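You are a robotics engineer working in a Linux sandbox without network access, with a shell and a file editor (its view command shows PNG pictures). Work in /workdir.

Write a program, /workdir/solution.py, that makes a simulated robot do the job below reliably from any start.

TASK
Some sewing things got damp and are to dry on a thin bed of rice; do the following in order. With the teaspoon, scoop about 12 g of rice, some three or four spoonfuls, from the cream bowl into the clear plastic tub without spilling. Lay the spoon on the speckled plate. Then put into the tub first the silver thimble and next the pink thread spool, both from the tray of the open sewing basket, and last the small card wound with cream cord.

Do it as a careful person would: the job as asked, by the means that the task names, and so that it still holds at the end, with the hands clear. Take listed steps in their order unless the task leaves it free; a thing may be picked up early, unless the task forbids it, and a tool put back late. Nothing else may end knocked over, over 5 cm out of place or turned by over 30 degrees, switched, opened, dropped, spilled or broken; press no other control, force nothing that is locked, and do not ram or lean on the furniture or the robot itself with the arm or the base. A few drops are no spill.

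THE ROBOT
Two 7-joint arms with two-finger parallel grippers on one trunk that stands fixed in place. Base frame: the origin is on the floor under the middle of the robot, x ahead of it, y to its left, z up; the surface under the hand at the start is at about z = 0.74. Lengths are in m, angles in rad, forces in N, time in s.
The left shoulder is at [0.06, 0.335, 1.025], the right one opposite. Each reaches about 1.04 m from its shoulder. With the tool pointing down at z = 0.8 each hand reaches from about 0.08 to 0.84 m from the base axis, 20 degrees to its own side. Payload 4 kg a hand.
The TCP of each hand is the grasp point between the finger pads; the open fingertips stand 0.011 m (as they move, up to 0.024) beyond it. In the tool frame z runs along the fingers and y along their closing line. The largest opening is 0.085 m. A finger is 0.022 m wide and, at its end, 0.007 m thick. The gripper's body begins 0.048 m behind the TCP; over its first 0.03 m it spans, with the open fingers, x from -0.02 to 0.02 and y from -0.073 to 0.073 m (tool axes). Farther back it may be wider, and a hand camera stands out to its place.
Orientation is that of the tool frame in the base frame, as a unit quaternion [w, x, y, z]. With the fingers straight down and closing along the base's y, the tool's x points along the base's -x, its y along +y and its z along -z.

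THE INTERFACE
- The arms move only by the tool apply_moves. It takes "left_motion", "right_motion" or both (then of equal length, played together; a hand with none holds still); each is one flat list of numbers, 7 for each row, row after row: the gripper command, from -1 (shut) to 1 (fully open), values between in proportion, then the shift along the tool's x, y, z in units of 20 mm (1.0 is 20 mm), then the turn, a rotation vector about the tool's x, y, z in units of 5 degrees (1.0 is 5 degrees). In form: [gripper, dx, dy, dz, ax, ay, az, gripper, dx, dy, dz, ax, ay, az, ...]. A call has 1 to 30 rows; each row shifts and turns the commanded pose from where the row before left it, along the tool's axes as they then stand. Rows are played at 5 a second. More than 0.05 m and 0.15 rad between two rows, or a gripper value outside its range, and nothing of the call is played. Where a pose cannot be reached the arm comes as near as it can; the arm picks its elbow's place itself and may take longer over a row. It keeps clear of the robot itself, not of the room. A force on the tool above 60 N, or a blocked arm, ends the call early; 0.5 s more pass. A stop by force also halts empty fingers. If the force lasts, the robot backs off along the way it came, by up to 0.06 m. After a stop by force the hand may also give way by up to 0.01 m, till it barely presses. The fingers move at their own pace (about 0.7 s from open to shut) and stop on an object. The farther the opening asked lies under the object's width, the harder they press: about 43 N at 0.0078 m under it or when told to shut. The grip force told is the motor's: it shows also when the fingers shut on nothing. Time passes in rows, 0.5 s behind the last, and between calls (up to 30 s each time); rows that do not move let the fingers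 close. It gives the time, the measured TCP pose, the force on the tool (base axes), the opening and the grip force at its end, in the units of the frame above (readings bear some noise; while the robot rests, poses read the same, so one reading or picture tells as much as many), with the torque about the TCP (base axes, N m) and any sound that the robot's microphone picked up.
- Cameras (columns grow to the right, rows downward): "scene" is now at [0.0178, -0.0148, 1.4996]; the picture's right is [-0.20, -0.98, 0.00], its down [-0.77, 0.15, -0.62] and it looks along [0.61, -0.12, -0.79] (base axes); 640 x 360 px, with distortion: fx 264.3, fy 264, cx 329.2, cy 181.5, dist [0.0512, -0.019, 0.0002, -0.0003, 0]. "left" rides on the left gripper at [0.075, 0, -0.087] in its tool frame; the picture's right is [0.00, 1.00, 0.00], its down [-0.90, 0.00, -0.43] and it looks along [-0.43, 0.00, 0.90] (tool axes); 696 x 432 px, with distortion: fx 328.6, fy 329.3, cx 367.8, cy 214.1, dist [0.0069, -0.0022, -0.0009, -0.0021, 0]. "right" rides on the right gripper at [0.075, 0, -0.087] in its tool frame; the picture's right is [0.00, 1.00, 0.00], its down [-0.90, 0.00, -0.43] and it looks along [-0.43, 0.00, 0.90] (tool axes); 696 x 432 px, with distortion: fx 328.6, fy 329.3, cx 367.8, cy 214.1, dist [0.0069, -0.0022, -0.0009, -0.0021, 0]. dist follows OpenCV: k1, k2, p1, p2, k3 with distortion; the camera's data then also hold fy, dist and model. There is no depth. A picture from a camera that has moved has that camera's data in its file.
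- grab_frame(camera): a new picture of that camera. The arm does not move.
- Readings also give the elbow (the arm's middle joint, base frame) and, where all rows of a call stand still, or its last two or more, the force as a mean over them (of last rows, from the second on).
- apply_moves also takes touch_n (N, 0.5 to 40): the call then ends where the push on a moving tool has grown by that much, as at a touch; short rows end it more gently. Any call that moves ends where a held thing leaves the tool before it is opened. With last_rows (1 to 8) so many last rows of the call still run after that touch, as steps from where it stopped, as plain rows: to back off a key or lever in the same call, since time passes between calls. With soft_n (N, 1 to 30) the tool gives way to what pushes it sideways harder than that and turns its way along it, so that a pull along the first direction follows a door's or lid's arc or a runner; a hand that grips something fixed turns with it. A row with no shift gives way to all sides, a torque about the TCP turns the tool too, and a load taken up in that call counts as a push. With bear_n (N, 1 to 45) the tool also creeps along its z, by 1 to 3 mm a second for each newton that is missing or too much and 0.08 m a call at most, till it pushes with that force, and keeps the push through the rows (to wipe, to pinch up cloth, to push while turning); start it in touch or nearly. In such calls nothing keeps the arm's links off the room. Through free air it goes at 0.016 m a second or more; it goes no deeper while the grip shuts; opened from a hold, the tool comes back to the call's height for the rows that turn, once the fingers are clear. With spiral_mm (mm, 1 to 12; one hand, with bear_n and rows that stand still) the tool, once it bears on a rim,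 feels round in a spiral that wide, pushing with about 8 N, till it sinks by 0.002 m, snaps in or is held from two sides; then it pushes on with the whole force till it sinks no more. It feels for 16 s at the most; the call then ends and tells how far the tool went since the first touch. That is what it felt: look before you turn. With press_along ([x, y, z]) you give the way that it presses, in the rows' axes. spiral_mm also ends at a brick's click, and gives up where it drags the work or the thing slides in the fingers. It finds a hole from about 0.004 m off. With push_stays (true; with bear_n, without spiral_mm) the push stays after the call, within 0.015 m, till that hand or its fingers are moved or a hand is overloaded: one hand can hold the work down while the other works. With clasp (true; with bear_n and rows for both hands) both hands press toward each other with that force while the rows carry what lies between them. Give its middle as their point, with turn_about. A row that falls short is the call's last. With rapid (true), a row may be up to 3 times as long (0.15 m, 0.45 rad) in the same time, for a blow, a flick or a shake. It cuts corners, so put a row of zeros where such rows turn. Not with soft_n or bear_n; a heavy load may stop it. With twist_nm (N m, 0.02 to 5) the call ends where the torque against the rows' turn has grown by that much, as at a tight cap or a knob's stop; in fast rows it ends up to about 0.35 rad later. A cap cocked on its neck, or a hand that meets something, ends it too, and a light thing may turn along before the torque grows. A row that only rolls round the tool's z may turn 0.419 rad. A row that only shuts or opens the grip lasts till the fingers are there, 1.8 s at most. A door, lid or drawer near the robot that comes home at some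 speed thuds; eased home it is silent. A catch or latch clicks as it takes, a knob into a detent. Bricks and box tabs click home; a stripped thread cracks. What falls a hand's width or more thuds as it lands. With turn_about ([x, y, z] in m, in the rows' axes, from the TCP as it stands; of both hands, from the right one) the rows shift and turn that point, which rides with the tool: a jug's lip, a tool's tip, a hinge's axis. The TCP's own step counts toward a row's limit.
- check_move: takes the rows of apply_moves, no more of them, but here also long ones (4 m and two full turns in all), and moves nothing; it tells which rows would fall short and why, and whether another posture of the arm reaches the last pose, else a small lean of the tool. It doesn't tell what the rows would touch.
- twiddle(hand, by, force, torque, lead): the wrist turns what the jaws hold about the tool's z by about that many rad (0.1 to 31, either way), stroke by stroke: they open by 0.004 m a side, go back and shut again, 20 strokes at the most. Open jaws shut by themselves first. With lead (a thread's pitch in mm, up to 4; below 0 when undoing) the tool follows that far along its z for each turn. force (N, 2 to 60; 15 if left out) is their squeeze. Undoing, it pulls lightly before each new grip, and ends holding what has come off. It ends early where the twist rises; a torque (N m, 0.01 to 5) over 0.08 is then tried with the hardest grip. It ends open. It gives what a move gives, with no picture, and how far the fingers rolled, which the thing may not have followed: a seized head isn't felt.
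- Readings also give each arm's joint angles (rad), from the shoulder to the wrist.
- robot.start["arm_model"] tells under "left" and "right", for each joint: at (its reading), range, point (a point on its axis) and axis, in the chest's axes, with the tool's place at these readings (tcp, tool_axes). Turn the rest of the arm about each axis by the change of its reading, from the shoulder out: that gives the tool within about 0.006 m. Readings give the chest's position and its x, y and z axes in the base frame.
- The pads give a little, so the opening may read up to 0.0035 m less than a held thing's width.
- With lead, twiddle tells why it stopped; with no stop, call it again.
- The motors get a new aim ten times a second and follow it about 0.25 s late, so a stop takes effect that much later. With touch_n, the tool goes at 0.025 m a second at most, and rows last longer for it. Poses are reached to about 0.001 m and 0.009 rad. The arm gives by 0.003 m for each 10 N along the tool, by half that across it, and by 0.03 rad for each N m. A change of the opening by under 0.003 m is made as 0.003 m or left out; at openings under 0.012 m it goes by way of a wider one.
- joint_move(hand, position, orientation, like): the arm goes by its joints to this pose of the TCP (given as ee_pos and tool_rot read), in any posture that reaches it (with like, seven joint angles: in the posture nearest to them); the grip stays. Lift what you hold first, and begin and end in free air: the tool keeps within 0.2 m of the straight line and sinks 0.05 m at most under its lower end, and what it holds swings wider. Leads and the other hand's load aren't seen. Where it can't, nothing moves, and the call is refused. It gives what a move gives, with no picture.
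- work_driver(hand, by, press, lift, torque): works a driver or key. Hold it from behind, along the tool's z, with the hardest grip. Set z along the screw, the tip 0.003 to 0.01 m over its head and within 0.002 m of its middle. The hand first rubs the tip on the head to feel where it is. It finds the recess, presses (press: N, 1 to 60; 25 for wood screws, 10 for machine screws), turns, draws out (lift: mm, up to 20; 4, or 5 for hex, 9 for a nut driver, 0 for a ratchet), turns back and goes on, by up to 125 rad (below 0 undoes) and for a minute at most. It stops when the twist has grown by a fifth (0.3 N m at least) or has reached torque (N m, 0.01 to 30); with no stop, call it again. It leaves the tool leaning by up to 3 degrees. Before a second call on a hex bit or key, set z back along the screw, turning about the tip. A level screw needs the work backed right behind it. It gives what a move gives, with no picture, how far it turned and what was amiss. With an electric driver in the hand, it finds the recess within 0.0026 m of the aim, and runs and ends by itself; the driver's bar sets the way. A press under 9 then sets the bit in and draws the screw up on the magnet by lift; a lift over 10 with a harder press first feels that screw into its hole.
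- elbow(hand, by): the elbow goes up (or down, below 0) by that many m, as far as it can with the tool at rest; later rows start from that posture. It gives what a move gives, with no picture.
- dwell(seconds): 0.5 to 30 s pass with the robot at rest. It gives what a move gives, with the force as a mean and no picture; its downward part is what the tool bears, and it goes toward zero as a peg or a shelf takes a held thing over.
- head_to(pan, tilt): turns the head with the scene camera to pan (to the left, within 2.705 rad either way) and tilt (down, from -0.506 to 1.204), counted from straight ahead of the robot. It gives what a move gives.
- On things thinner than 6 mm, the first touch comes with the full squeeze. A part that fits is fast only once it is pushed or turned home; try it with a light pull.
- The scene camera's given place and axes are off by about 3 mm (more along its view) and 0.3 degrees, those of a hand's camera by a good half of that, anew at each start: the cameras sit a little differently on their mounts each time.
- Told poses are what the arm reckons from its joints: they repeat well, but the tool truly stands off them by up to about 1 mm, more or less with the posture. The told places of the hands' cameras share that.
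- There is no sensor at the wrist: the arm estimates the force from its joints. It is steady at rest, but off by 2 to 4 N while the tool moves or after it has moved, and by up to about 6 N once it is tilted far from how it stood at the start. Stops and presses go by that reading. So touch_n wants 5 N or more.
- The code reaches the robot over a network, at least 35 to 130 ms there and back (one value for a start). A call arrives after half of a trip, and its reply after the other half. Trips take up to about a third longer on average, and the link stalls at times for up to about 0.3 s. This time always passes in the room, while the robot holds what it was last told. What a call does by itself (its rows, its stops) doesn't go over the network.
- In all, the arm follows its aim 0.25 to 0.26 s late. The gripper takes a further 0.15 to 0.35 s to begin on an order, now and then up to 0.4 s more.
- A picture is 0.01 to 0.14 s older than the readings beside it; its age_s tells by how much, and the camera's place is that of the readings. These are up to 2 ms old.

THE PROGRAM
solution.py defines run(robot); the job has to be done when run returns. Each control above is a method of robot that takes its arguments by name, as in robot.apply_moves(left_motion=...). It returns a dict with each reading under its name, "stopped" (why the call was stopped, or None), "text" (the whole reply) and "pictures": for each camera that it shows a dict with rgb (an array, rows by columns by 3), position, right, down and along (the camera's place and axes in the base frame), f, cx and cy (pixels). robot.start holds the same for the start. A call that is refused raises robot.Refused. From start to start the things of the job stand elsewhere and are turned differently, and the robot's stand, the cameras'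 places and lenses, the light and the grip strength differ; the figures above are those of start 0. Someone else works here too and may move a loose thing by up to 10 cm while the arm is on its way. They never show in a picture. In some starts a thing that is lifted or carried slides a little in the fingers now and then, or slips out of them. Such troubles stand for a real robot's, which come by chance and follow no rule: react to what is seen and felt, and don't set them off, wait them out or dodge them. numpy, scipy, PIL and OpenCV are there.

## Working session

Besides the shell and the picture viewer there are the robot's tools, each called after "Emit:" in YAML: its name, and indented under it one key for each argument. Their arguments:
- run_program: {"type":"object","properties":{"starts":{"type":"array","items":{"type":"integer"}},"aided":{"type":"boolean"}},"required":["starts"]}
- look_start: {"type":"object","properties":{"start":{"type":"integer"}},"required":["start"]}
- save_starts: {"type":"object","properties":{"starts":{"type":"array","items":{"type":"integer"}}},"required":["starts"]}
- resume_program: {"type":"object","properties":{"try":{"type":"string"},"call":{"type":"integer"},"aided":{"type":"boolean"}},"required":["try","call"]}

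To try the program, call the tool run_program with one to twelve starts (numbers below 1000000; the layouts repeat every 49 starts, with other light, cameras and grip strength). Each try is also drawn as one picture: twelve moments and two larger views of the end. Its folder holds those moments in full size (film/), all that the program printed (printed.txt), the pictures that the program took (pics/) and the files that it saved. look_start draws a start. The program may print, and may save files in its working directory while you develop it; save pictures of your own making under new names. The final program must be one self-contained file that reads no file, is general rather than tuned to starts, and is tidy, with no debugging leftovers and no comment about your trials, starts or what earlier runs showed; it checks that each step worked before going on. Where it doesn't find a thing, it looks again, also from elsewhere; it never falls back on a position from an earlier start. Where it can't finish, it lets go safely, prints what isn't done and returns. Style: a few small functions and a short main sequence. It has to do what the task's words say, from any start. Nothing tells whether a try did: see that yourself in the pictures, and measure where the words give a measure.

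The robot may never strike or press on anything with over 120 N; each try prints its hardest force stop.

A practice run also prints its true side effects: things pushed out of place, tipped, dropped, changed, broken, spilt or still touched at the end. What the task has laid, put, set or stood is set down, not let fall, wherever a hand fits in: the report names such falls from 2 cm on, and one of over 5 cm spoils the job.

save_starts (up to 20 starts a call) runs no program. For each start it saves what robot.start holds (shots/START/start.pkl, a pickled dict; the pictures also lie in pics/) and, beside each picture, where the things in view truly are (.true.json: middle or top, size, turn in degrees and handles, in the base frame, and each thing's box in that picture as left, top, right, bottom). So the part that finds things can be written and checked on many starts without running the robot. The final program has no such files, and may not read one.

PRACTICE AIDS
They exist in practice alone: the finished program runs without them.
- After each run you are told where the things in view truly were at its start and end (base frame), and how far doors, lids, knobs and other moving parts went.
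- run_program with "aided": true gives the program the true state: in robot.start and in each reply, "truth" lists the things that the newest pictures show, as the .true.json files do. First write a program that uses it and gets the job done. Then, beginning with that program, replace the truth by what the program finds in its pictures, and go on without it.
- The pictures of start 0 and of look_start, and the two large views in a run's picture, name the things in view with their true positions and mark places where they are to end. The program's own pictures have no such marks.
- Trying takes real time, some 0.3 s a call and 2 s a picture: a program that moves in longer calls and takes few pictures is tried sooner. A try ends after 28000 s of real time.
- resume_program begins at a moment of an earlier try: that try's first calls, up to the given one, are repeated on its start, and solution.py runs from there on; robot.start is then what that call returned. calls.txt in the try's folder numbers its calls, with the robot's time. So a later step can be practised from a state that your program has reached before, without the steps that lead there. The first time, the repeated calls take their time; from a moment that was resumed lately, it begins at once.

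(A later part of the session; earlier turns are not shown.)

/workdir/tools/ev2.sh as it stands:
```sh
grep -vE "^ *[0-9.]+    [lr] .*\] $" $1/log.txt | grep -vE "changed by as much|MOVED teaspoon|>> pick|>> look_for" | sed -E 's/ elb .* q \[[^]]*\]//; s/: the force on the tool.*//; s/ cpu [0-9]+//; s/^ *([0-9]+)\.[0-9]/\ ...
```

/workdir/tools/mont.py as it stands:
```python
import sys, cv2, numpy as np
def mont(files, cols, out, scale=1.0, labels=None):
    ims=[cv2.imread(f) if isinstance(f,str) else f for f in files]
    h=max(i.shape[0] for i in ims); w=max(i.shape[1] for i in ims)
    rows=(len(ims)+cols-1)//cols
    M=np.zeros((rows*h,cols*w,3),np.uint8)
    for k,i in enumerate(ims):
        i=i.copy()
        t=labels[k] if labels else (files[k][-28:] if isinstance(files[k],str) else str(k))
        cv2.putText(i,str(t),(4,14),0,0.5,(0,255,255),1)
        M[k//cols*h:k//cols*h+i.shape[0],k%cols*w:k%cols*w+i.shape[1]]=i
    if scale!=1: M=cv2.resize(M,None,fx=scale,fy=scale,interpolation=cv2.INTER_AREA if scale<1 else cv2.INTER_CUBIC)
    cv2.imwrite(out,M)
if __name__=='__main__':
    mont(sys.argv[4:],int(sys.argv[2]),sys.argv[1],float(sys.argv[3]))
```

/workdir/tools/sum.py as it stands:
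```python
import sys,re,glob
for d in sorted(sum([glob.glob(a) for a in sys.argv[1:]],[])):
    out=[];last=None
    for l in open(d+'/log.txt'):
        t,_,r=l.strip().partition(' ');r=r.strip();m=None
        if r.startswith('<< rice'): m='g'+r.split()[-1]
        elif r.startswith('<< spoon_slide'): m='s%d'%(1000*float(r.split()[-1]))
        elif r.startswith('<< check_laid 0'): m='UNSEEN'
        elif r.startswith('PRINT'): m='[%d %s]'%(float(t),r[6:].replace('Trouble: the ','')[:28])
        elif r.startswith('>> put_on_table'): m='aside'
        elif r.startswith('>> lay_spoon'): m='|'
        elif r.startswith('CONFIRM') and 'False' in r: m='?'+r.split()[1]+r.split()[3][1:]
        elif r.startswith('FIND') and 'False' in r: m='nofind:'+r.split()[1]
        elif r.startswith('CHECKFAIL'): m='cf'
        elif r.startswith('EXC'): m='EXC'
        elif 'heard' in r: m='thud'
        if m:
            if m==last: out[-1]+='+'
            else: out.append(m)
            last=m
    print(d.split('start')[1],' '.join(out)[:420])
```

Emit:
run_program:
  starts: [33,34,35,36,37,38,39,40,41,42,43,44]
  aided: true

```text
start 33: the program ran to its end; ended at 438 s after 308 calls; force stops 0; side effects: none; picture: runs/026_start33/film.png
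truly, at the start (base frame, m): teaspoon middle [0.388, -0.033, 0.747], turned 40.0 degrees; cereal bowl middle [0.64, -0.2, 0.774], turned 90.0 degrees; notions tub middle [0.82, -0.18, 0.765], turned 90.0 degrees; plate middle [0.463, -0.487, 0.753], turned 141.0 degrees; thimble middle [0.775, 0.375, 0.82], turned 90.0 degrees; thread spool middle [0.835, 0.35, 0.825], turned 90.0 degrees; card of piping cord middle [0.533, -0.075, 0.755], turned -4.0 degrees; starch can cap middle [0.548, 0.342, 0.864], turned 100.0 degrees; steam iron middle [0.71, 0.168, 0.863], turned -81.0 degrees; drinking glass middle [0.455, -0.178, 0.814], turned 90.0 degrees; thread spool middle [0.7, 0.275, 0.825], turned 90.0 degrees; starch can middle [0.548, 0.342, 0.803], turned 100.0 degrees; steam iron cord middle [0.478, 0.272, 0.749]; thread spool middle [0.655, 0.362, 0.825], turned 90.0 degrees; notions tray middle [0.74, 0.319, 0.821], turned 90.0 degrees; sewing basket middle [0.74, 0.319, 0.784], turned 90.0 degrees
truly, at the end (base frame, m): teaspoon middle [0.463, -0.485, 0.754], turned -61.0 degrees; cereal bowl middle [0.64, -0.2, 0.774], turned 90.0 degrees; notions tub middle [0.817, -0.171, 0.765], turned 91.0 degrees; plate middle [0.463, -0.487, 0.753], turned 141.0 degrees; thread spool middle [0.834, -0.135, 0.761], turned 71.0 degrees; card of piping cord middle [0.815, -0.184, 0.764], turned -178.0 degrees; starch can cap middle [0.548, 0.342, 0.864], turned 100.0 degrees; sewing basket lid middle [0.74, 0.46, 0.914], turned to 108.0 degrees (shut 0.0, open 108.0); thread spool middle [0.655, 0.362, 0.825], turned 90.0 degrees; drinking glass middle [0.455, -0.178, 0.814], turned 90.0 degrees; thread spool middle [0.7, 0.275, 0.825], turned 90.0 degrees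; starch can middle [0.548, 0.342, 0.803], turned 100.0 degrees; notions tray middle [0.74, 0.319, 0.821], turned 90.0 degrees; steam iron middle [0.71, 0.168, 0.863], turned -81.0 degrees; steam iron plug middle [0.38, 0.507, 0.875], turned 0.0 degrees; sewing basket middle [0.74, 0.319, 0.784], turned 90.0 degrees
truly, parts that move: sewing basket lid turns from 0 (shut) to 108 (open) degrees: 108 at the start, 108 to 108 on the way, 108 at the end; steam iron heat dial turns from 0 (shut) to 270 (open) degrees: 0 at the start, 0 to 0 on the way, 0 at the end; basket handle turns from -116 (shut) to 116 (open) degrees: 116 at the start, 116 to 116 on the way, 116 at the end

start 34: the program ran to its end; ended at 398 s after 281 calls; force stops 0; side effects: none; picture: runs/026_start34/film.png
truly, at the start (base frame, m): teaspoon middle [0.359, -0.039, 0.747], turned 36.0 degrees; cereal bowl middle [0.64, -0.2, 0.774], turned 90.0 degrees; notions tub middle [0.82, -0.18, 0.765], turned 90.0 degrees; plate middle [0.451, -0.503, 0.753], turned -4.0 degrees; thread spool middle [0.835, 0.35, 0.825], turned 90.0 degrees; card of piping cord middle [0.544, -0.03, 0.755], turned 11.0 degrees; starch can cap middle [0.548, 0.342, 0.864], turned 100.0 degrees; steam iron middle [0.71, 0.169, 0.863], turned -81.0 degrees; drinking glass middle [0.455, -0.178, 0.814], turned 90.0 degrees; starch can middle [0.548, 0.342, 0.803], turned 100.0 degrees; thread spool middle [0.7, 0.275, 0.825], turned 90.0 degrees; steam iron cord middle [0.478, 0.272, 0.749]; thread spool middle [0.655, 0.362, 0.825], turned 90.0 degrees; notions tray middle [0.74, 0.319, 0.821], turned 90.0 degrees; sewing basket middle [0.74, 0.319, 0.784], turned 90.0 degrees;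 elastic roll middle [0.815, 0.272, 0.824], turned 90.0 degrees
truly, at the end (base frame, m): teaspoon middle [0.45, -0.505, 0.754], turned -60.0 degrees; cereal bowl middle [0.64, -0.2, 0.774], turned 90.0 degrees; notions tub middle [0.819, -0.182, 0.765], turned 90.0 degrees; plate middle [0.451, -0.503, 0.753], turned -4.0 degrees; thread spool middle [0.839, -0.155, 0.761], turned 93.0 degrees; card of piping cord middle [0.807, -0.209, 0.778], turned -118.0 degrees; starch can cap middle [0.548, 0.342, 0.864], turned 100.0 degrees; sewing basket lid middle [0.74, 0.461, 0.914], turned to 108.0 degrees (shut 0.0, open 108.0); thread spool middle [0.655, 0.362, 0.825], turned 90.0 degrees; drinking glass middle [0.455, -0.178, 0.814], turned 90.0 degrees; thread spool middle [0.7, 0.275, 0.825], turned 90.0 degrees; starch can middle [0.548, 0.342, 0.803], turned 100.0 degrees; notions tray middle [0.74, 0.319, 0.821], turned 90.0 degrees; steam iron middle [0.71, 0.169, 0.863], turned -81.0 degrees; steam iron heat dial middle [0.713, 0.169, 0.828], turned to 0.0 degrees (shut 0.0, open 270.0); steam iron plug middle [0.38, 0.507, 0.875], turned 0.0 degrees
truly, parts that move: sewing basket lid turns from 0 (shut) to 108 (open) degrees: 108 at the start, 108 to 108 on the way, 108 at the end; steam iron heat dial turns from 0 (shut) to 270 (open) degrees: 0 at the start, 0 to 0 on the way, 0 at the end; basket handle turns from -116 (shut) to 116 (open) degrees: 116 at the start, 116 to 116 on the way, 116 at the end

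start 35: the program ran to its end; ended at 370 s after 257 calls; force stops 0; side effects: none; picture: runs/026_start35/film.png
truly, at the start (base frame, m): teaspoon middle [0.432, 0.025, 0.747], turned 45.0 degrees; cereal bowl middle [0.59, -0.15, 0.774], turned 90.0 degrees; notions tub middle [0.77, -0.13, 0.765], turned 90.0 degrees; plate middle [0.443, -0.358, 0.753], turned 180.0 degrees; thimble middle [0.725, 0.425, 0.82], turned 90.0 degrees; thread spool middle [0.785, 0.4, 0.825], turned 90.0 degrees; card of piping cord middle [0.522, 0.099, 0.755], turned -18.0 degrees; starch can cap middle [0.498, 0.392, 0.864], turned 100.0 degrees; steam iron middle [0.66, 0.219, 0.863], turned -81.0 degrees; drinking glass middle [0.405, -0.128, 0.814], turned 90.0 degrees; starch can middle [0.498, 0.392, 0.803], turned 100.0 degrees; thread spool middle [0.65, 0.325, 0.825], turned 90.0 degrees; thread spool middle [0.605, 0.412, 0.825], turned 90.0 degrees; steam iron cord middle [0.428, 0.323, 0.749]; notions tray middle [0.69, 0.369, 0.821], turned 90.0 degrees; sewing basket lid middle [0.69, 0.511, 0.914], turned to 108.0 degrees (shut 0.0, open 108.0)
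truly, at the end (base frame, m): teaspoon middle [0.445, -0.359, 0.754], turned -60.0 degrees; cereal bowl middle [0.59, -0.15, 0.774], turned 90.0 degrees; notions tub middle [0.767, -0.129, 0.765], turned 90.0 degrees; plate middle [0.443, -0.358, 0.753], turned 180.0 degrees; thimble middle [0.743, -0.089, 0.757], turned -178.0 degrees; thread spool middle [0.789, -0.099, 0.76], turned 94.0 degrees; card of piping cord middle [0.762, -0.145, 0.764], turned 0.0 degrees; starch can cap middle [0.498, 0.392, 0.864], turned 100.0 degrees; sewing basket lid middle [0.69, 0.511, 0.914], turned to 108.0 degrees (shut 0.0, open 108.0); thread spool middle [0.65, 0.325, 0.825], turned 90.0 degrees; thread spool middle [0.605, 0.412, 0.825], turned 90.0 degrees; steam iron middle [0.66, 0.219, 0.863], turned -81.0 degrees; notions tray middle [0.69, 0.369, 0.821], turned 90.0 degrees; elastic roll middle [0.765, 0.322, 0.824], turned 90.0 degrees; starch can middle [0.498, 0.392, 0.803], turned 100.0 degrees; drinking glass middle [0.405, -0.128, 0.814], turned 90.0 degrees
truly, parts that move: sewing basket lid turns from 0 (shut) to 108 (open) degrees: 108 at the start, 108 to 108 on the way, 108 at the end; steam iron heat dial turns from 0 (shut) to 270 (open) degrees: 0 at the start, 0 to 0 on the way, 0 at the end; basket handle turns from -116 (shut) to 116 (open) degrees: 116 at the start, 116 to 116 on the way, 116 at the end

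start 36: the program ran to its end; ended at 396 s after 280 calls; force stops 0; side effects: none; picture: runs/026_start36/film.png
truly, at the start (base frame, m): teaspoon middle [0.397, 0.011, 0.747], turned 176.0 degrees; cereal bowl middle [0.59, -0.2, 0.774], turned 90.0 degrees; notions tub middle [0.77, -0.18, 0.765], turned 90.0 degrees; plate middle [0.389, -0.475, 0.753], turned -122.0 degrees; thimble middle [0.725, 0.375, 0.82], turned 90.0 degrees; card of piping cord middle [0.524, 0.051, 0.755], turned -110.0 degrees; steam iron middle [0.66, 0.169, 0.863], turned -81.0 degrees; starch can cap middle [0.498, 0.342, 0.864], turned 100.0 degrees; thread spool middle [0.65, 0.275, 0.825], turned 90.0 degrees; drinking glass middle [0.405, -0.178, 0.814], turned 90.0 degrees; starch can middle [0.498, 0.342, 0.803], turned 100.0 degrees; thread spool middle [0.605, 0.362, 0.825], turned 90.0 degrees; steam iron cord middle [0.428, 0.272, 0.749]; notions tray middle [0.69, 0.319, 0.821], turned 90.0 degrees; elastic roll middle [0.765, 0.272, 0.824], turned 90.0 degrees; sewing basket middle [0.69, 0.319, 0.784], turned 90.0 degrees
truly, at the end (base frame, m): teaspoon middle [0.39, -0.473, 0.755], turned -90.0 degrees; cereal bowl middle [0.59, -0.2, 0.774], turned 90.0 degrees; notions tub middle [0.769, -0.171, 0.765], turned 90.0 degrees; plate middle [0.389, -0.475, 0.753], turned -122.0 degrees; thimble middle [0.746, -0.125, 0.756], turned 180.0 degrees; thread spool middle [0.791, -0.138, 0.761], turned 88.0 degrees; card of piping cord middle [0.766, -0.186, 0.765], turned 178.0 degrees; sewing basket lid middle [0.69, 0.461, 0.914], turned to 108.0 degrees (shut 0.0, open 108.0); starch can cap middle [0.498, 0.342, 0.864], turned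 100.0 degrees; thread spool middle [0.605, 0.362, 0.825], turned 90.0 degrees; thread spool middle [0.65, 0.275, 0.825], turned 90.0 degrees; notions tray middle [0.69, 0.319, 0.821], turned 90.0 degrees; drinking glass middle [0.405, -0.178, 0.814], turned 90.0 degrees; starch can middle [0.498, 0.342, 0.803], turned 100.0 degrees; steam iron middle [0.66, 0.169, 0.863], turned -81.0 degrees; elastic roll middle [0.765, 0.272, 0.824], turned 90.0 degrees
truly, parts that move: sewing basket lid turns from 0 (shut) to 108 (open) degrees: 108 at the start, 108 to 108 on the way, 108 at the end; steam iron heat dial turns from 0 (shut) to 270 (open) degrees: 0 at the start, 0 to 0 on the way, 0 at the end; basket handle turns from -116 (shut) to 116 (open) degrees: 116 at the start, 116 to 116 on the way, 116 at the end

start 37: the program ran to its end; ended at 100 s after 79 calls; force stops 0; side effects: none; picture: runs/026_start37/film.png
truly, at the start (base frame, m): teaspoon middle [0.394, -0.082, 0.747], turned -159.0 degrees; cereal bowl middle [0.64, -0.2, 0.774], turned 90.0 degrees; notions tub middle [0.82, -0.18, 0.765], turned 90.0 degrees; plate middle [0.534, -0.543, 0.753], turned 66.0 degrees; thimble middle [0.775, 0.375, 0.82], turned 90.0 degrees; thread spool middle [0.835, 0.35, 0.825], turned 90.0 degrees; card of piping cord middle [0.548, -0.029, 0.755], turned -73.0 degrees; steam iron middle [0.71, 0.169, 0.863], turned -81.0 degrees; starch can cap middle [0.548, 0.342, 0.864], turned 100.0 degrees; drinking glass middle [0.455, -0.178, 0.814], turned 90.0 degrees; thread spool middle [0.7, 0.275, 0.825], turned 90.0 degrees; starch can middle [0.548, 0.342, 0.803], turned 100.0 degrees; steam iron cord middle [0.478, 0.272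, 0.749]; thread spool middle [0.655, 0.362, 0.825], turned 90.0 degrees; notions tray middle [0.74, 0.319, 0.821], turned 90.0 degrees; elastic roll middle [0.815, 0.272, 0.824], turned 90.0 degrees
truly, at the end (base frame, m): teaspoon middle [0.41, -0.35, 0.747], turned -180.0 degrees; cereal bowl middle [0.64, -0.2, 0.774], turned 90.0 degrees; notions tub middle [0.82, -0.18, 0.765], turned 90.0 degrees; plate middle [0.534, -0.543, 0.753], turned 66.0 degrees; thimble middle [0.775, 0.375, 0.82], turned 90.0 degrees; thread spool middle [0.835, 0.35, 0.825], turned 90.0 degrees; card of piping cord middle [0.548, -0.029, 0.755], turned -73.0 degrees; starch can cap middle [0.548, 0.342, 0.864], turned 100.0 degrees; sewing basket lid middle [0.74, 0.461, 0.914], turned to 108.0 degrees (shut 0.0, open 108.0); thread spool middle [0.655, 0.362, 0.825], turned 90.0 degrees; drinking glass middle [0.455, -0.178, 0.814], turned 90.0 degrees; thread spool middle [0.7, 0.275, 0.825], turned 90.0 degrees; starch can middle [0.548, 0.342, 0.803], turned 100.0 degrees; notions tray middle [0.74, 0.319, 0.821], turned 90.0 degrees; steam iron middle [0.71, 0.169, 0.863], turned -81.0 degrees; steam iron plug middle [0.38, 0.507, 0.875], turned 0.0 degrees
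truly, parts that move: sewing basket lid turns from 0 (shut) to 108 (open) degrees: 108 at the start, 108 to 108 on the way, 108 at the end; steam iron heat dial turns from 0 (shut) to 270 (open) degrees: 0 at the start, 0 to 0 on the way, 0 at the end

start 38: the program ran to its end; ended at 386 s after 275 calls; force stops 0; side effects: none; picture: runs/026_start38/film.png
truly, at the start (base frame, m): teaspoon middle [0.352, -0.078, 0.747], turned 71.0 degrees; cereal bowl middle [0.64, -0.2, 0.774], turned 90.0 degrees; notions tub middle [0.82, -0.18, 0.765], turned 90.0 degrees; plate middle [0.428, -0.499, 0.753], turned 76.0 degrees; thimble middle [0.775, 0.375, 0.82], turned 90.0 degrees; thread spool middle [0.835, 0.35, 0.825], turned 90.0 degrees; card of piping cord middle [0.511, 0.023, 0.755], turned 115.0 degrees; drinking glass middle [0.455, -0.178, 0.814], turned 90.0 degrees; starch can cap middle [0.548, 0.342, 0.864], turned 100.0 degrees; steam iron middle [0.71, 0.169, 0.863], turned -81.0 degrees; steam iron cord middle [0.478, 0.273, 0.749]; starch can middle [0.548, 0.342, 0.803], turned 100.0 degrees; thread spool middle [0.7, 0.275, 0.825], turned 90.0 degrees; steam iron plug middle [0.38, 0.507, 0.875], turned 0.0 degrees; thread spool middle [0.655, 0.362, 0.825], turned 90.0 degrees; notions tray middle [0.74, 0.319, 0.821], turned 90.0 degrees
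truly, at the end (base frame, m): teaspoon middle [0.429, -0.499, 0.754], turned -90.0 degrees; cereal bowl middle [0.64, -0.2, 0.774], turned 90.0 degrees; notions tub middle [0.819, -0.18, 0.765], turned 90.0 degrees; plate middle [0.428, -0.499, 0.753], turned 76.0 degrees; thread spool middle [0.841, -0.149, 0.761], turned 74.0 degrees; card of piping cord middle [0.823, -0.193, 0.764], turned 178.0 degrees; starch can cap middle [0.548, 0.342, 0.864], turned 100.0 degrees; sewing basket lid middle [0.74, 0.461, 0.914], turned to 108.0 degrees (shut 0.0, open 108.0); thread spool middle [0.655, 0.362, 0.825], turned 90.0 degrees; drinking glass middle [0.455, -0.178, 0.814], turned 90.0 degrees; thread spool middle [0.7, 0.275, 0.825], turned 90.0 degrees; starch can middle [0.548, 0.342, 0.803], turned 100.0 degrees; notions tray middle [0.74, 0.319, 0.821], turned 90.0 degrees; steam iron middle [0.71, 0.169, 0.863], turned -81.0 degrees; steam iron plug middle [0.38, 0.507, 0.875], turned 0.0 degrees; sewing basket middle [0.74, 0.319, 0.784], turned 90.0 degrees
truly, parts that move: sewing basket lid turns from 0 (shut) to 108 (open) degrees: 108 at the start, 108 to 108 on the way, 108 at the end; steam iron heat dial turns from 0 (shut) to 270 (open) degrees: 0 at the start, 0 to 0 on the way, 0 at the end; basket handle turns from -116 (shut) to 116 (open) degrees: 116 at the start, 116 to 116 on the way, 116 at the end

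start 39: the program ran to its end; ended at 357 s after 263 calls; force stops 0; side effects: none; picture: runs/026_start39/film.png
truly, at the start (base frame, m): teaspoon middle [0.376, -0.028, 0.747], turned -62.0 degrees; cereal bowl middle [0.64, -0.2, 0.774], turned 90.0 degrees; notions tub middle [0.82, -0.18, 0.765], turned 90.0 degrees; plate middle [0.423, -0.554, 0.753], turned -179.0 degrees; thimble middle [0.775, 0.375, 0.82], turned 90.0 degrees; thread spool middle [0.835, 0.35, 0.825], turned 90.0 degrees; card of piping cord middle [0.555, 0.051, 0.755], turned -159.0 degrees; starch can cap middle [0.548, 0.342, 0.864], turned 100.0 degrees; drinking glass middle [0.455, -0.178, 0.814], turned 90.0 degrees; steam iron middle [0.71, 0.169, 0.863], turned -81.0 degrees; starch can middle [0.548, 0.342, 0.803], turned 100.0 degrees; thread spool middle [0.7, 0.275, 0.825], turned 90.0 degrees; steam iron cord middle [0.478, 0.272, 0.749]; thread spool middle [0.655, 0.362, 0.825], turned 90.0 degrees; steam iron plug middle [0.38, 0.507, 0.875], turned 0.0 degrees; notions tray middle [0.74, 0.319, 0.821], turned 90.0 degrees
truly, at the end (base frame, m): teaspoon middle [0.42, -0.557, 0.753], turned -90.0 degrees; cereal bowl middle [0.641, -0.2, 0.774], turned 90.0 degrees; notions tub middle [0.816, -0.183, 0.765], turned 90.0 degrees; plate middle [0.423, -0.554, 0.753], turned -179.0 degrees; thread spool middle [0.841, -0.153, 0.761], turned 91.0 degrees; card of piping cord middle [0.812, -0.197, 0.765], turned 179.0 degrees; starch can cap middle [0.548, 0.342, 0.864], turned 100.0 degrees; sewing basket lid middle [0.74, 0.461, 0.914], turned to 108.0 degrees (shut 0.0, open 108.0); thread spool middle [0.655, 0.362, 0.825], turned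 90.0 degrees; drinking glass middle [0.455, -0.178, 0.814], turned 90.0 degrees; thread spool middle [0.7, 0.275, 0.825], turned 90.0 degrees; starch can middle [0.548, 0.342, 0.803], turned 100.0 degrees; notions tray middle [0.74, 0.319, 0.821], turned 90.0 degrees; steam iron middle [0.71, 0.169, 0.863], turned -81.0 degrees; steam iron heat dial middle [0.713, 0.169, 0.828], turned to 0.0 degrees (shut 0.0, open 270.0); steam iron plug middle [0.38, 0.507, 0.875], turned 0.0 degrees
truly, parts that move: sewing basket lid turns from 0 (shut) to 108 (open) degrees: 108 at the start, 108 to 108 on the way, 108 at the end; steam iron heat dial turns from 0 (shut) to 270 (open) degrees: 0 at the start, 0 to 0 on the way, 0 at the end; basket handle turns from -116 (shut) to 116 (open) degrees: 116 at the start, 116 to 116 on the way, 116 at the end

start 40: the program ran to its end; ended at 269 s after 199 calls; force stops 0; side effects: none; picture: runs/026_start40/film.png
truly, at the start (base frame, m): teaspoon middle [0.422, -0.008, 0.747], turned 85.0 degrees; cereal bowl middle [0.59, -0.2, 0.774], turned 90.0 degrees; notions tub middle [0.77, -0.18, 0.765], turned 90.0 degrees; plate middle [0.451, -0.547, 0.753], turned 15.0 degrees; thimble middle [0.725, 0.375, 0.82], turned 90.0 degrees; thread spool middle [0.785, 0.35, 0.825], turned 90.0 degrees; card of piping cord middle [0.503, 0.067, 0.755], turned 41.0 degrees; starch can cap middle [0.498, 0.342, 0.864], turned 100.0 degrees; drinking glass middle [0.405, -0.178, 0.814], turned 90.0 degrees; steam iron middle [0.66, 0.169, 0.863], turned -81.0 degrees; starch can middle [0.498, 0.342, 0.803], turned 100.0 degrees; steam iron cord middle [0.428, 0.272, 0.749]; thread spool middle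 [0.65, 0.275, 0.825], turned 90.0 degrees; thread spool middle [0.605, 0.362, 0.825], turned 90.0 degrees; notions tray middle [0.69, 0.319, 0.821], turned 90.0 degrees; steam iron plug middle [0.33, 0.507, 0.875], turned 0.0 degrees
truly, at the end (base frame, m): teaspoon middle [0.65, -0.42, 0.747], turned -90.0 degrees; cereal bowl middle [0.59, -0.2, 0.774], turned 90.0 degrees; notions tub middle [0.77, -0.18, 0.765], turned 90.0 degrees; plate middle [0.451, -0.547, 0.753], turned 15.0 degrees; thimble middle [0.725, 0.375, 0.82], turned 90.0 degrees; thread spool middle [0.785, 0.35, 0.825], turned 90.0 degrees; card of piping cord middle [0.503, 0.067, 0.755], turned 41.0 degrees; sewing basket lid middle [0.69, 0.461, 0.914], turned to 108.0 degrees (shut 0.0, open 108.0); starch can cap middle [0.498, 0.342, 0.864], turned 100.0 degrees; thread spool middle [0.605, 0.362, 0.825], turned 90.0 degrees; thread spool middle [0.65, 0.275, 0.825], turned 90.0 degrees; notions tray middle [0.69, 0.319, 0.821], turned 90.0 degrees; drinking glass middle [0.405, -0.178, 0.814], turned 90.0 degrees; starch can middle [0.498, 0.342, 0.803], turned 100.0 degrees; steam iron middle [0.66, 0.169, 0.863], turned -81.0 degrees; elastic roll middle [0.765, 0.272, 0.824], turned 90.0 degrees
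truly, parts that move: sewing basket lid turns from 0 (shut) to 108 (open) degrees: 108 at the start, 108 to 108 on the way, 108 at the end; steam iron heat dial turns from 0 (shut) to 270 (open) degrees: 0 at the start, 0 to 0 on the way, 0 at the end

start 41: the program ran to its end; ended at 382 s after 267 calls; force stops 0; side effects: none; picture: runs/026_start41/film.png
truly, at the start (base frame, m): teaspoon middle [0.264, 0.032, 0.747], turned 170.0 degrees; cereal bowl middle [0.54, -0.15, 0.774], turned 90.0 degrees; notions tub middle [0.72, -0.13, 0.765], turned 90.0 degrees; plate middle [0.344, -0.44, 0.753], turned -115.0 degrees; thimble middle [0.675, 0.425, 0.82], turned 90.0 degrees; thread spool middle [0.735, 0.4, 0.825], turned 90.0 degrees; card of piping cord middle [0.387, 0.119, 0.755], turned -12.0 degrees; starch can cap middle [0.448, 0.392, 0.864], turned 100.0 degrees; steam iron middle [0.61, 0.219, 0.863], turned -81.0 degrees; thread spool middle [0.6, 0.325, 0.825], turned 90.0 degrees; drinking glass middle [0.355, -0.128, 0.814], turned 90.0 degrees; thread spool middle [0.555, 0.412, 0.825], turned 90.0 degrees; starch can middle [0.448, 0.392, 0.803], turned 100.0 degrees; notions tray middle [0.64, 0.369, 0.821], turned 90.0 degrees; sewing basket lid middle [0.64, 0.511, 0.914], turned to 108.0 degrees (shut 0.0, open 108.0); steam iron cord middle [0.378, 0.322, 0.749]
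truly, at the end (base frame, m): teaspoon middle [0.343, -0.439, 0.754], turned -120.0 degrees; cereal bowl middle [0.54, -0.15, 0.774], turned 90.0 degrees; notions tub middle [0.719, -0.132, 0.765], turned 90.0 degrees; plate middle [0.344, -0.44, 0.753], turned -115.0 degrees; thimble middle [0.694, -0.088, 0.756], turned 145.0 degrees; thread spool middle [0.743, -0.103, 0.762], turned 43.0 degrees; card of piping cord middle [0.721, -0.151, 0.764], turned -2.0 degrees; sewing basket lid middle [0.64, 0.511, 0.914], turned to 108.0 degrees (shut 0.0, open 108.0); thread spool middle [0.6, 0.325, 0.825], turned 90.0 degrees; starch can cap middle [0.448, 0.392, 0.864], turned 100.0 degrees; thread spool middle [0.555, 0.412, 0.825], turned 90.0 degrees; notions tray middle [0.64, 0.369, 0.821], turned 90.0 degrees; steam iron middle [0.61, 0.219, 0.863], turned -81.0 degrees; elastic roll middle [0.715, 0.322, 0.824], turned 90.0 degrees; steam iron heat dial middle [0.613, 0.219, 0.828], turned to 0.0 degrees (shut 0.0, open 270.0); sewing basket middle [0.64, 0.369, 0.784], turned 90.0 degrees
truly, parts that move: sewing basket lid turns from 0 (shut) to 108 (open) degrees: 108 at the start, 108 to 108 on the way, 108 at the end; steam iron heat dial turns from 0 (shut) to 270 (open) degrees: 0 at the start, 0 to 0 on the way, 0 at the end; basket handle turns from -116 (shut) to 116 (open) degrees: 116 at the start, 116 to 116 on the way, 116 at the end

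start 42: the program ran to its end; ended at 363 s after 227 calls; force stops 0; side effects: note pad was pushed out of place; steam iron was pushed out of place; notions tub was pushed out of place; steam iron cord was pushed out of place; to do note was pushed out of place; steam iron cord is still touched; picture: runs/026_start42/film.png
truly, at the start (base frame, m): teaspoon middle [0.287, -0.132, 0.747], turned -102.0 degrees; cereal bowl middle [0.59, -0.2, 0.774], turned 90.0 degrees; notions tub middle [0.77, -0.18, 0.765], turned 90.0 degrees; plate middle [0.441, -0.454, 0.753], turned -173.0 degrees; thimble middle [0.725, 0.375, 0.82], turned 90.0 degrees; thread spool middle [0.785, 0.35, 0.825], turned 90.0 degrees; card of piping cord middle [0.434, 0.009, 0.755], turned 125.0 degrees; drinking glass middle [0.405, -0.178, 0.814], turned 90.0 degrees; steam iron middle [0.66, 0.168, 0.863], turned -81.0 degrees; starch can cap middle [0.498, 0.342, 0.864], turned 100.0 degrees; steam iron cord middle [0.428, 0.272, 0.749]; thread spool middle [0.65, 0.275, 0.825], turned 90.0 degrees; starch can middle [0.498, 0.342, 0.803], turned 100.0 degrees; thread spool middle [0.605, 0.362, 0.825], turned 90.0 degrees; notions tray middle [0.69, 0.319, 0.821], turned 90.0 degrees; sewing pin middle [0.739, 0.102, 0.763], turned -86.0 degrees
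truly, at the end (base frame, m): teaspoon middle [0.287, -0.132, 0.747], turned -102.0 degrees; cereal bowl middle [0.579, -0.265, 0.774], turned 65.0 degrees; notions tub middle [0.888, -0.425, 0.765], turned 125.0 degrees; plate middle [0.441, -0.454, 0.753], turned -173.0 degrees; thimble middle [0.725, 0.375, 0.82], turned 90.0 degrees; thread spool middle [0.785, 0.35, 0.825], turned 90.0 degrees; card of piping cord middle [0.422, 0.001, 0.755], turned 114.0 degrees; steam iron heat dial middle [0.758, -0.334, 0.807], turned to 0.0 degrees (shut 0.0, open 270.0); steam iron middle [0.76, -0.299, 0.804], turned 86.0 degrees; sewing basket lid middle [0.69, 0.46, 0.914], turned to 108.0 degrees (shut 0.0, open 108.0); starch can cap middle [0.498, 0.342, 0.864], turned 100.0 degrees; thread spool middle [0.605, 0.362, 0.825], turned 90.0 degrees; thread spool middle [0.65, 0.275, 0.825], turned 90.0 degrees; notions tray middle [0.69, 0.319, 0.821], turned 90.0 degrees; starch can middle [0.498, 0.342, 0.803], turned 100.0 degrees; elastic roll middle [0.765, 0.272, 0.824], turned 90.0 degrees
truly, parts that move: sewing basket lid turns from 0 (shut) to 108 (open) degrees: 108 at the start, 108 to 108 on the way, 108 at the end; steam iron heat dial turns from 0 (shut) to 270 (open) degrees: 0 at the start, 0 to 0 on the way, 0 at the end; basket handle turns from -116 (shut) to 116 (open) degrees: 116 at the start, 116 to 116 on the way, 116 at the end

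start 43: the program ran to its end; ended at 370 s after 259 calls; force stops 0; side effects: none; picture: runs/026_start43/film.png
truly, at the start (base frame, m): teaspoon middle [0.411, 0.004, 0.747], turned 175.0 degrees; cereal bowl middle [0.59, -0.2, 0.774], turned 90.0 degrees; notions tub middle [0.77, -0.18, 0.765], turned 90.0 degrees; plate middle [0.375, -0.443, 0.753], turned -13.0 degrees; thimble middle [0.725, 0.375, 0.82], turned 90.0 degrees; thread spool middle [0.785, 0.35, 0.825], turned 90.0 degrees; card of piping cord middle [0.458, -0.075, 0.755], turned -75.0 degrees; starch can cap middle [0.498, 0.342, 0.864], turned 100.0 degrees; steam iron middle [0.66, 0.169, 0.863], turned -81.0 degrees; thread spool middle [0.65, 0.275, 0.825], turned 90.0 degrees; starch can middle [0.498, 0.342, 0.803], turned 100.0 degrees; thread spool middle [0.605, 0.362, 0.825], turned 90.0 degrees; drinking glass middle [0.405, -0.178, 0.814], turned 90.0 degrees; steam iron cord middle [0.428, 0.272, 0.749]; notions tray middle [0.69, 0.319, 0.821], turned 90.0 degrees; sewing basket lid middle [0.69, 0.461, 0.914], turned to 108.0 degrees (shut 0.0, open 108.0)
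truly, at the end (base frame, m): teaspoon middle [0.376, -0.444, 0.754], turned -90.0 degrees; cereal bowl middle [0.59, -0.2, 0.774], turned 90.0 degrees; notions tub middle [0.765, -0.177, 0.765], turned 88.0 degrees; plate middle [0.375, -0.443, 0.753], turned -13.0 degrees; thimble middle [0.741, -0.136, 0.756], turned 152.0 degrees; thread spool middle [0.788, -0.147, 0.761], turned 91.0 degrees; card of piping cord middle [0.762, -0.192, 0.763], turned 1.0 degrees; sewing basket lid middle [0.69, 0.461, 0.914], turned to 108.0 degrees (shut 0.0, open 108.0); starch can cap middle [0.498, 0.342, 0.864], turned 100.0 degrees; thread spool middle [0.605, 0.362, 0.825], turned 90.0 degrees; thread spool middle [0.65, 0.275, 0.825], turned 90.0 degrees; notions tray middle [0.69, 0.319, 0.821], turned 90.0 degrees; drinking glass middle [0.405, -0.178, 0.814], turned 90.0 degrees; starch can middle [0.498, 0.342, 0.803], turned 100.0 degrees; steam iron middle [0.66, 0.169, 0.863], turned -81.0 degrees; elastic roll middle [0.765, 0.272, 0.824], turned 90.0 degrees
truly, parts that move: sewing basket lid turns from 0 (shut) to 108 (open) degrees: 108 at the start, 108 to 108 on the way, 108 at the end; steam iron heat dial turns from 0 (shut) to 270 (open) degrees: 0 at the start, 0 to 0 on the way, 0 at the end; basket handle turns from -116 (shut) to 116 (open) degrees: 116 at the start, 116 to 116 on the way, 116 at the end

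start 44: the program ran to its end; ended at 387 s after 275 calls; force stops 0; side effects: none; picture: runs/026_start44/film.png
truly, at the start (base frame, m): teaspoon middle [0.403, 0.044, 0.747], turned 118.0 degrees; cereal bowl middle [0.59, -0.15, 0.774], turned 90.0 degrees; notions tub middle [0.77, -0.13, 0.765], turned 90.0 degrees; plate middle [0.423, -0.374, 0.753], turned 102.0 degrees; thimble middle [0.725, 0.425, 0.82], turned 90.0 degrees; thread spool middle [0.785, 0.4, 0.825], turned 90.0 degrees; card of piping cord middle [0.514, -0.003, 0.755], turned 159.0 degrees; starch can cap middle [0.498, 0.392, 0.864], turned 100.0 degrees; steam iron middle [0.66, 0.219, 0.863], turned -81.0 degrees; thread spool middle [0.65, 0.325, 0.825], turned 90.0 degrees; drinking glass middle [0.405, -0.128, 0.814], turned 90.0 degrees; starch can middle [0.498, 0.392, 0.803], turned 100.0 degrees; thread spool middle [0.605, 0.412, 0.825], turned 90.0 degrees; steam iron cord middle [0.428, 0.322, 0.749]; notions tray middle [0.69, 0.369, 0.821], turned 90.0 degrees; elastic roll middle [0.765, 0.322, 0.824], turned 90.0 degrees
truly, at the end (base frame, m): teaspoon middle [0.427, -0.374, 0.754], turned -90.0 degrees; cereal bowl middle [0.59, -0.15, 0.774], turned 90.0 degrees; notions tub middle [0.768, -0.123, 0.765], turned 89.0 degrees; plate middle [0.423, -0.374, 0.753], turned 102.0 degrees; thimble middle [0.752, -0.084, 0.758], turned 176.0 degrees; thread spool middle [0.79, -0.09, 0.761], turned 90.0 degrees; card of piping cord middle [0.763, -0.135, 0.764], turned 179.0 degrees; starch can cap middle [0.498, 0.392, 0.864], turned 100.0 degrees; sewing basket lid middle [0.69, 0.511, 0.914], turned to 108.0 degrees (shut 0.0, open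 108.0); thread spool middle [0.65, 0.325, 0.825], turned 90.0 degrees; thread spool middle [0.605, 0.412, 0.825], turned 90.0 degrees; steam iron middle [0.66, 0.219, 0.863], turned -81.0 degrees; notions tray middle [0.69, 0.369, 0.821], turned 90.0 degrees; steam iron heat dial middle [0.663, 0.219, 0.828], turned to 0.0 degrees (shut 0.0, open 270.0); elastic roll middle [0.765, 0.322, 0.824], turned 90.0 degrees; starch can middle [0.498, 0.392, 0.803], turned 100.0 degrees
truly, parts that move: sewing basket lid turns from 0 (shut) to 108 (open) degrees: 108 at the start, 108 to 108 on the way, 108 at the end; steam iron heat dial turns from 0 (shut) to 270 (open) degrees: 0 at the start, 0 to 0 on the way, 0 at the end; basket handle turns from -116 (shut) to 116 (open) degrees: 116 at the start, 116 to 116 on the way, 116 at the end
```

```bash
cd /workdir && python tools/sum.py 'runs/026*'; echo; sh tools/ev2.sh runs/026_start42 130 | head -60
```

```text
33 aside g4.6 s8 g7.9 s11 g10.3 s32 aside ?spoon.00 g11.8 | aside+
34 aside g4.7 s3 g7.8 s2 g11.6 | ?thimble.13 aside+ UNSEEN [394 The card was set down in the]
35 aside g5.4 s2 g8.4 s1 g12.6 | aside+
36 g5.4 s3 g8.5 s17 aside g12.8 | ?thimble.13 ?thimble.10 aside UNSEEN [309 The thimble was set down in ] aside
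37 aside [79 right hand has no room.] aside [79 right hand has no room.] aside [79 right hand has no room.] aside [79 right hand has no room.] aside [79 right hand has no room.] aside [99 Not done: rice into the tub,]
38 aside g4.6 s3 g8.1 s3 g11.4 | ?thimble.13 aside+
39 g4.8 s6 g8.9 s9 g12.2 | ?thimble.14 aside+
40 aside g5.3 s17 aside [152 spoon slipped out.] g5.2 [198 spoon did not change hands.] g5.3 s11 [214 spoon did not change hands.] g5.4 s10 [229 spoon did not change hands.] g5.4 s11 [245 spoon did not change hands.] aside [269 Not done: rice into the tub,]
41 g5.3 s1 g9.1 s4 g13.1 | aside [300 spool was missed.] aside
42 g0.0 s10 [146 spoon slipped out.] g0.0 nofind:spoon++++ ?spoon.22 ?bowl0.02 nofind:bowl g0.0 s27 aside [339 right arm was held up.] [342 right arm was held up.] ?tub0.11 [347 right arm was held up.] [349 right arm was held up.] aside [353 right arm was held up.] aside [356 right arm was held up.] aside [358 right arm was held up.] aside [361 right arm was held up.] aside [363 right arm was held up.] [363 Not done: ri
43 g4.6 s1 g8.6 s1 g11.8 | ?thimble.03 ?thimble.12 aside+
44 aside g4.4 s3 g7.5 s3 g11.4 | ?thimble.13 ?thimble.07 aside+

0 >> survey
53 FIND bowl True 0.96 (-1 2)
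53 FIND tub True 0.50 (-3 4) -0
53 FIND plate True 0.96 (1 4)
53 FIND spoon True 0.44 (181 346) -134
53 FIND card True 0.43 (1 0) 2
53 FIND glass True 0.24 (1 2)
53 FIND tray True 0.64 (-1 1) 0
74 CONFIRM spoon True 0.25 (183 348) -135
80 >> scoop
87 MOVED steam iron (660 168 863) -> (642 138 863) yaw -98.0 tilt 90
87 INHAND 19 spoon off (-222 -167 -87) tilt 0 vs 0
87 CONFIRM bowl True 0.92 (1 0)
102 >> pour tub
105 MOVED cereal bowl (590 -200 774) -> (592 -203 774) yaw 87.0 tilt 0
105 INHAND 20 spoon off (-322 -294 -78) tilt 0 vs 0
105 CONFIRM tub True 0.78 (-0 1) -0
116 INHAND 21 spoon off (-372 -378 46) tilt 0 vs 25
116 CONFIRM tub True 0.91 (1 1) -0
116 << rice mm2 0 g 0.0
116 << spoon_slide 0.0108
116 >> scoop
119 MOVED steam iron (642 138 863) -> (638 116 863) yaw -108.0 tilt 90
119 INHAND 22 spoon off (-223 -166 -88) tilt 0 vs 1
119 CONFIRM bowl True 0.95 (0 2)
134 >> pour tub
138 MOVED cereal bowl (592 -203 774) -> (609 -239 774) yaw 75.0 tilt 0
138 INHAND 23 spoon off (-325 -296 -79) tilt 0 vs 0
138 CONFIRM tub True 0.81 (-0 1) -0
146    r (704 -134 847) yaw -45 gap 0.0 ['stopped in row 12 (right hand): the held thing left the tool; the commanded pose is now 
146 PRINT Trouble: the spoon slipped out.
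148 CONFIRM tub True 0.93 (1 1) -0
148 << rice mm2 0 g 0.0
156 FIND spoon False ('tub',) None (437 -23 6) y0/-102.0 tilt 0
184 FIND spoon False (None,) None (437 -23 6) y0/-102.0 tilt 0
195 FIND spoon False ('bowl',) None (437 -23 6) y0/-102.0 tilt 0
232 FIND spoon False (None,) None (437 -23 6) y0/-102.0 tilt 0
244 FIND spoon False (None,) None (437 -23 6) y0/-102.0 tilt 0
256 FIND spoon True 0.26 (303 130) 138
264 CONFIRM spoon False 0.22 (303 130) 138
270 FIND spoon True 0.30 (323 156) 148
275 CONFIRM spoon True 0.25 (324 161) 148
281 >> scoop
285 MOVED steam iron (640 117 863) -> (568 4 804) yaw 130.0 tilt 0
285 INHAND 47 spoon off (-224 -166 -90) tilt 0 vs 0
285 CONFIRM bowl False -0.02 (-17 37)
288 MOVED steam iron (568 4 804) -> (576 0 804) yaw 139.0 tilt 0
288 INHAND 48 spoon off (-201 -232 -106) tilt 0 vs 1
290 MOVED steam iron (576 0 804) -> (575 -20 804) yaw 134.0 tilt 0
290 INHAND 49 spoon off (-249 -167 -103) tilt 0 vs 0
294 MOVED steam iron (575 -20 804) -> (563 -26 804) yaw 118.0 tilt 0
294 INHAND 50 spoon off (-84 -212 -101) tilt 0 vs 0
294 FIND bowl False (None,) (-17 37)
297 MOVED steam iron (563 -26 804) -> (591 -10 814) yaw 140.0 tilt 18
297 INHAND 51 spoon off (-82 -340 -184) tilt 0 vs 1
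300 MOVED cereal bowl (609 -239 774) -> (606 -245 774) yaw 82.0 tilt 0
300 MOVED steam iron (591 -10 814) -> (580 -35 813) yaw 118.0 tilt 15
300 INHAND 52 spoon off (-126 -277 -185) tilt 0 vs 0
302 MOVED steam iron (580 -35 813) -> (562 -33 812) yaw 93.0 tilt 13
302 INHAND 53 spoon off (-86 -210 -182) tilt 0 vs 0
```

View /workdir/runs/026_start42/film.png

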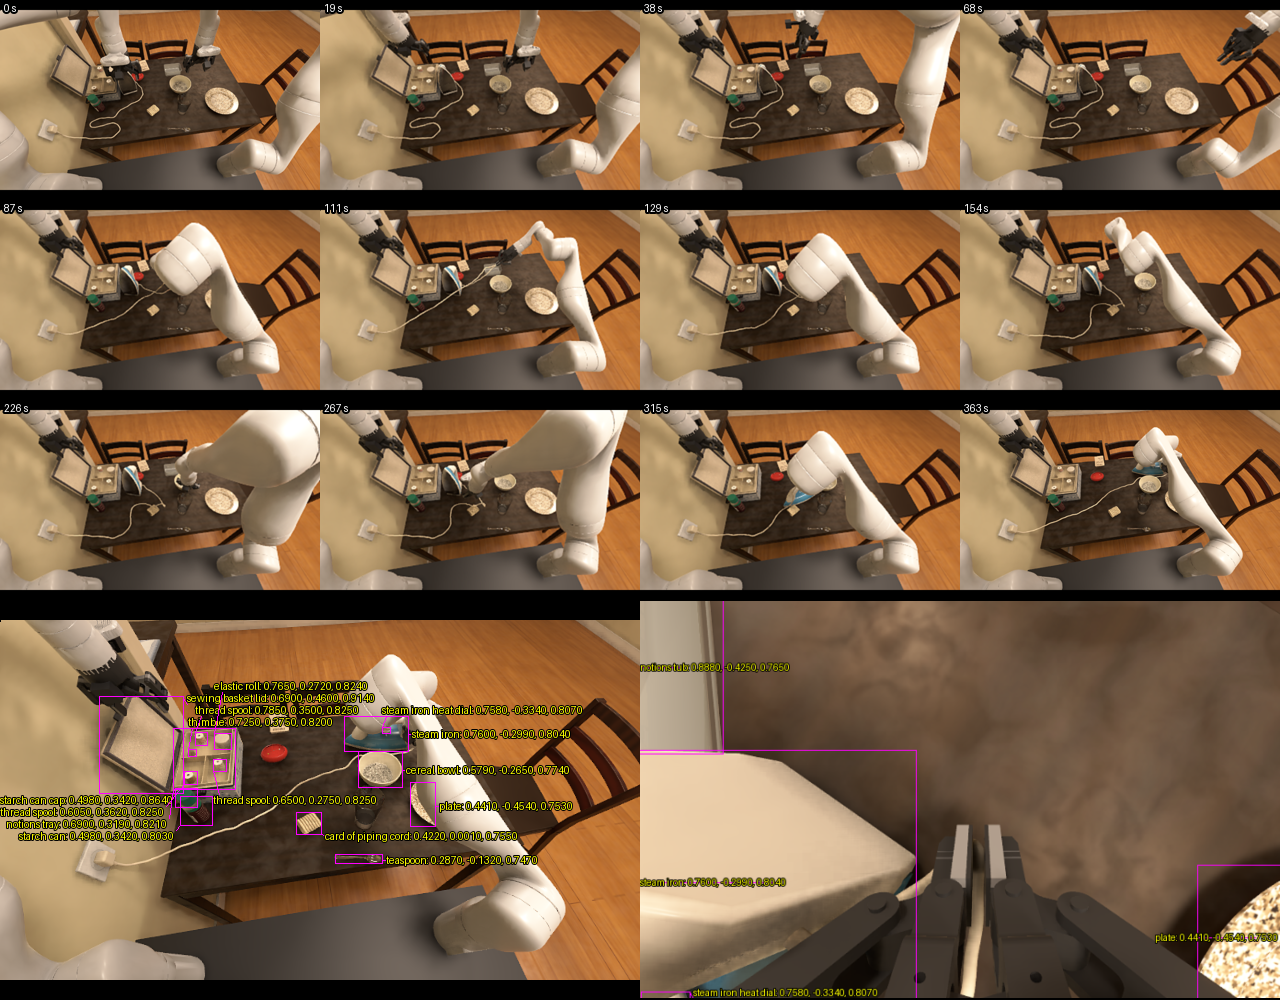

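```bash
cd /workdir && cat dev/load.py tools/vp.py && ls runs/026_start42 | head -30 && python tools/vp.py view/s.png 2 0.9 runs/026_start42/v08_survey.pkl runs/026_start42/v14_survey.pkl runs/026_start42/v10_survey.pkl runs/026_start42/v18_*.pkl
```

```text
import sys,pickle,glob,time,os
sys.path.insert(0,'/workdir/tools')
from mont import mont
for _p in sorted(glob.glob('/workdir/dev/p[0-9]_*.py')):
    exec(compile(open(_p).read(),_p,'exec'))
np.set_printoptions(precision=4,suppress=True,linewidth=170)
NAMES={'bowl':'cereal bowl','tub':'notions tub','plate':'plate','glass':'drinking glass','spoon':'teaspoon','card':'card of piping cord','spool':'thread spool','thimble':'thimble'}
def V(f):
    d=pickle.load(open(f,'rb'))
    p={k:(np.array(v) if isinstance(v,list) else v) for k,v in d['pic'].items()}
    p=prepared(p,d['pose'],d['opening']);p.update(known=d.get('known'),truth=d.get('truth'),pose=d['pose'],file=f,tag=d['tag'],opening=d['opening'])
    return p
def Vs(pat): return [V(f) for f in sorted(glob.glob(pat))]
def overlay(p,sh,pose,zoom=None):
    im=p['rgb'][...,::-1].astype(np.uint8).copy()
    uv=project(p,apply(pose,sh['marks'][sh['marks'][:,6]==0,:3]))
    if zoom:
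        c=uv.mean(0);r=max(np.abs(uv-c).max()*1.5,20);s=zoom/2/r
        im=cv2.warpAffine(im,np.float32([[s,0,zoom/2-c[0]*s],[0,s,zoom/2-c[1]*s]]),(zoom,zoom),flags=cv2.INTER_CUBIC)
        uv=(uv-c)*s+zoom/2
    for u,v in uv[::2]:
        cv2.circle(im,(int(round(u)),int(round(v))),1 if zoom else 0,(0,255,0),-1)
    return im
import sys,pickle,glob,cv2
sys.path.insert(0,'/workdir/tools')
from mont import mont
out,cols,scale=sys.argv[1],int(sys.argv[2]),float(sys.argv[3])
fs=sys.argv[4:]
mont([pickle.load(open(f,'rb'))['pic']['rgb'][...,::-1].copy() for f in fs],cols,out,scale,[f[-30:] for f in fs])
calls.txt
film
film.png
log.txt
pics
printed.txt
solution.py
v00_survey.pkl
v01_survey.pkl
v02_survey.pkl
v03_survey.pkl
v04_survey.pkl
v05_survey.pkl
v06_survey.pkl
v07_survey.pkl
v08_survey.pkl
v09_survey.pkl
v10_survey.pkl
v11_survey.pkl
v12_survey.pkl
v13_survey.pkl
v14_survey.pkl
v15_survey.pkl
v16_survey.pkl
v17_survey.pkl
v18_pick_spoon.pkl
v19_scoop.pkl
v20_pour_tub.pkl
v21_look_into_tub.pkl
v22_scoop.pkl
```

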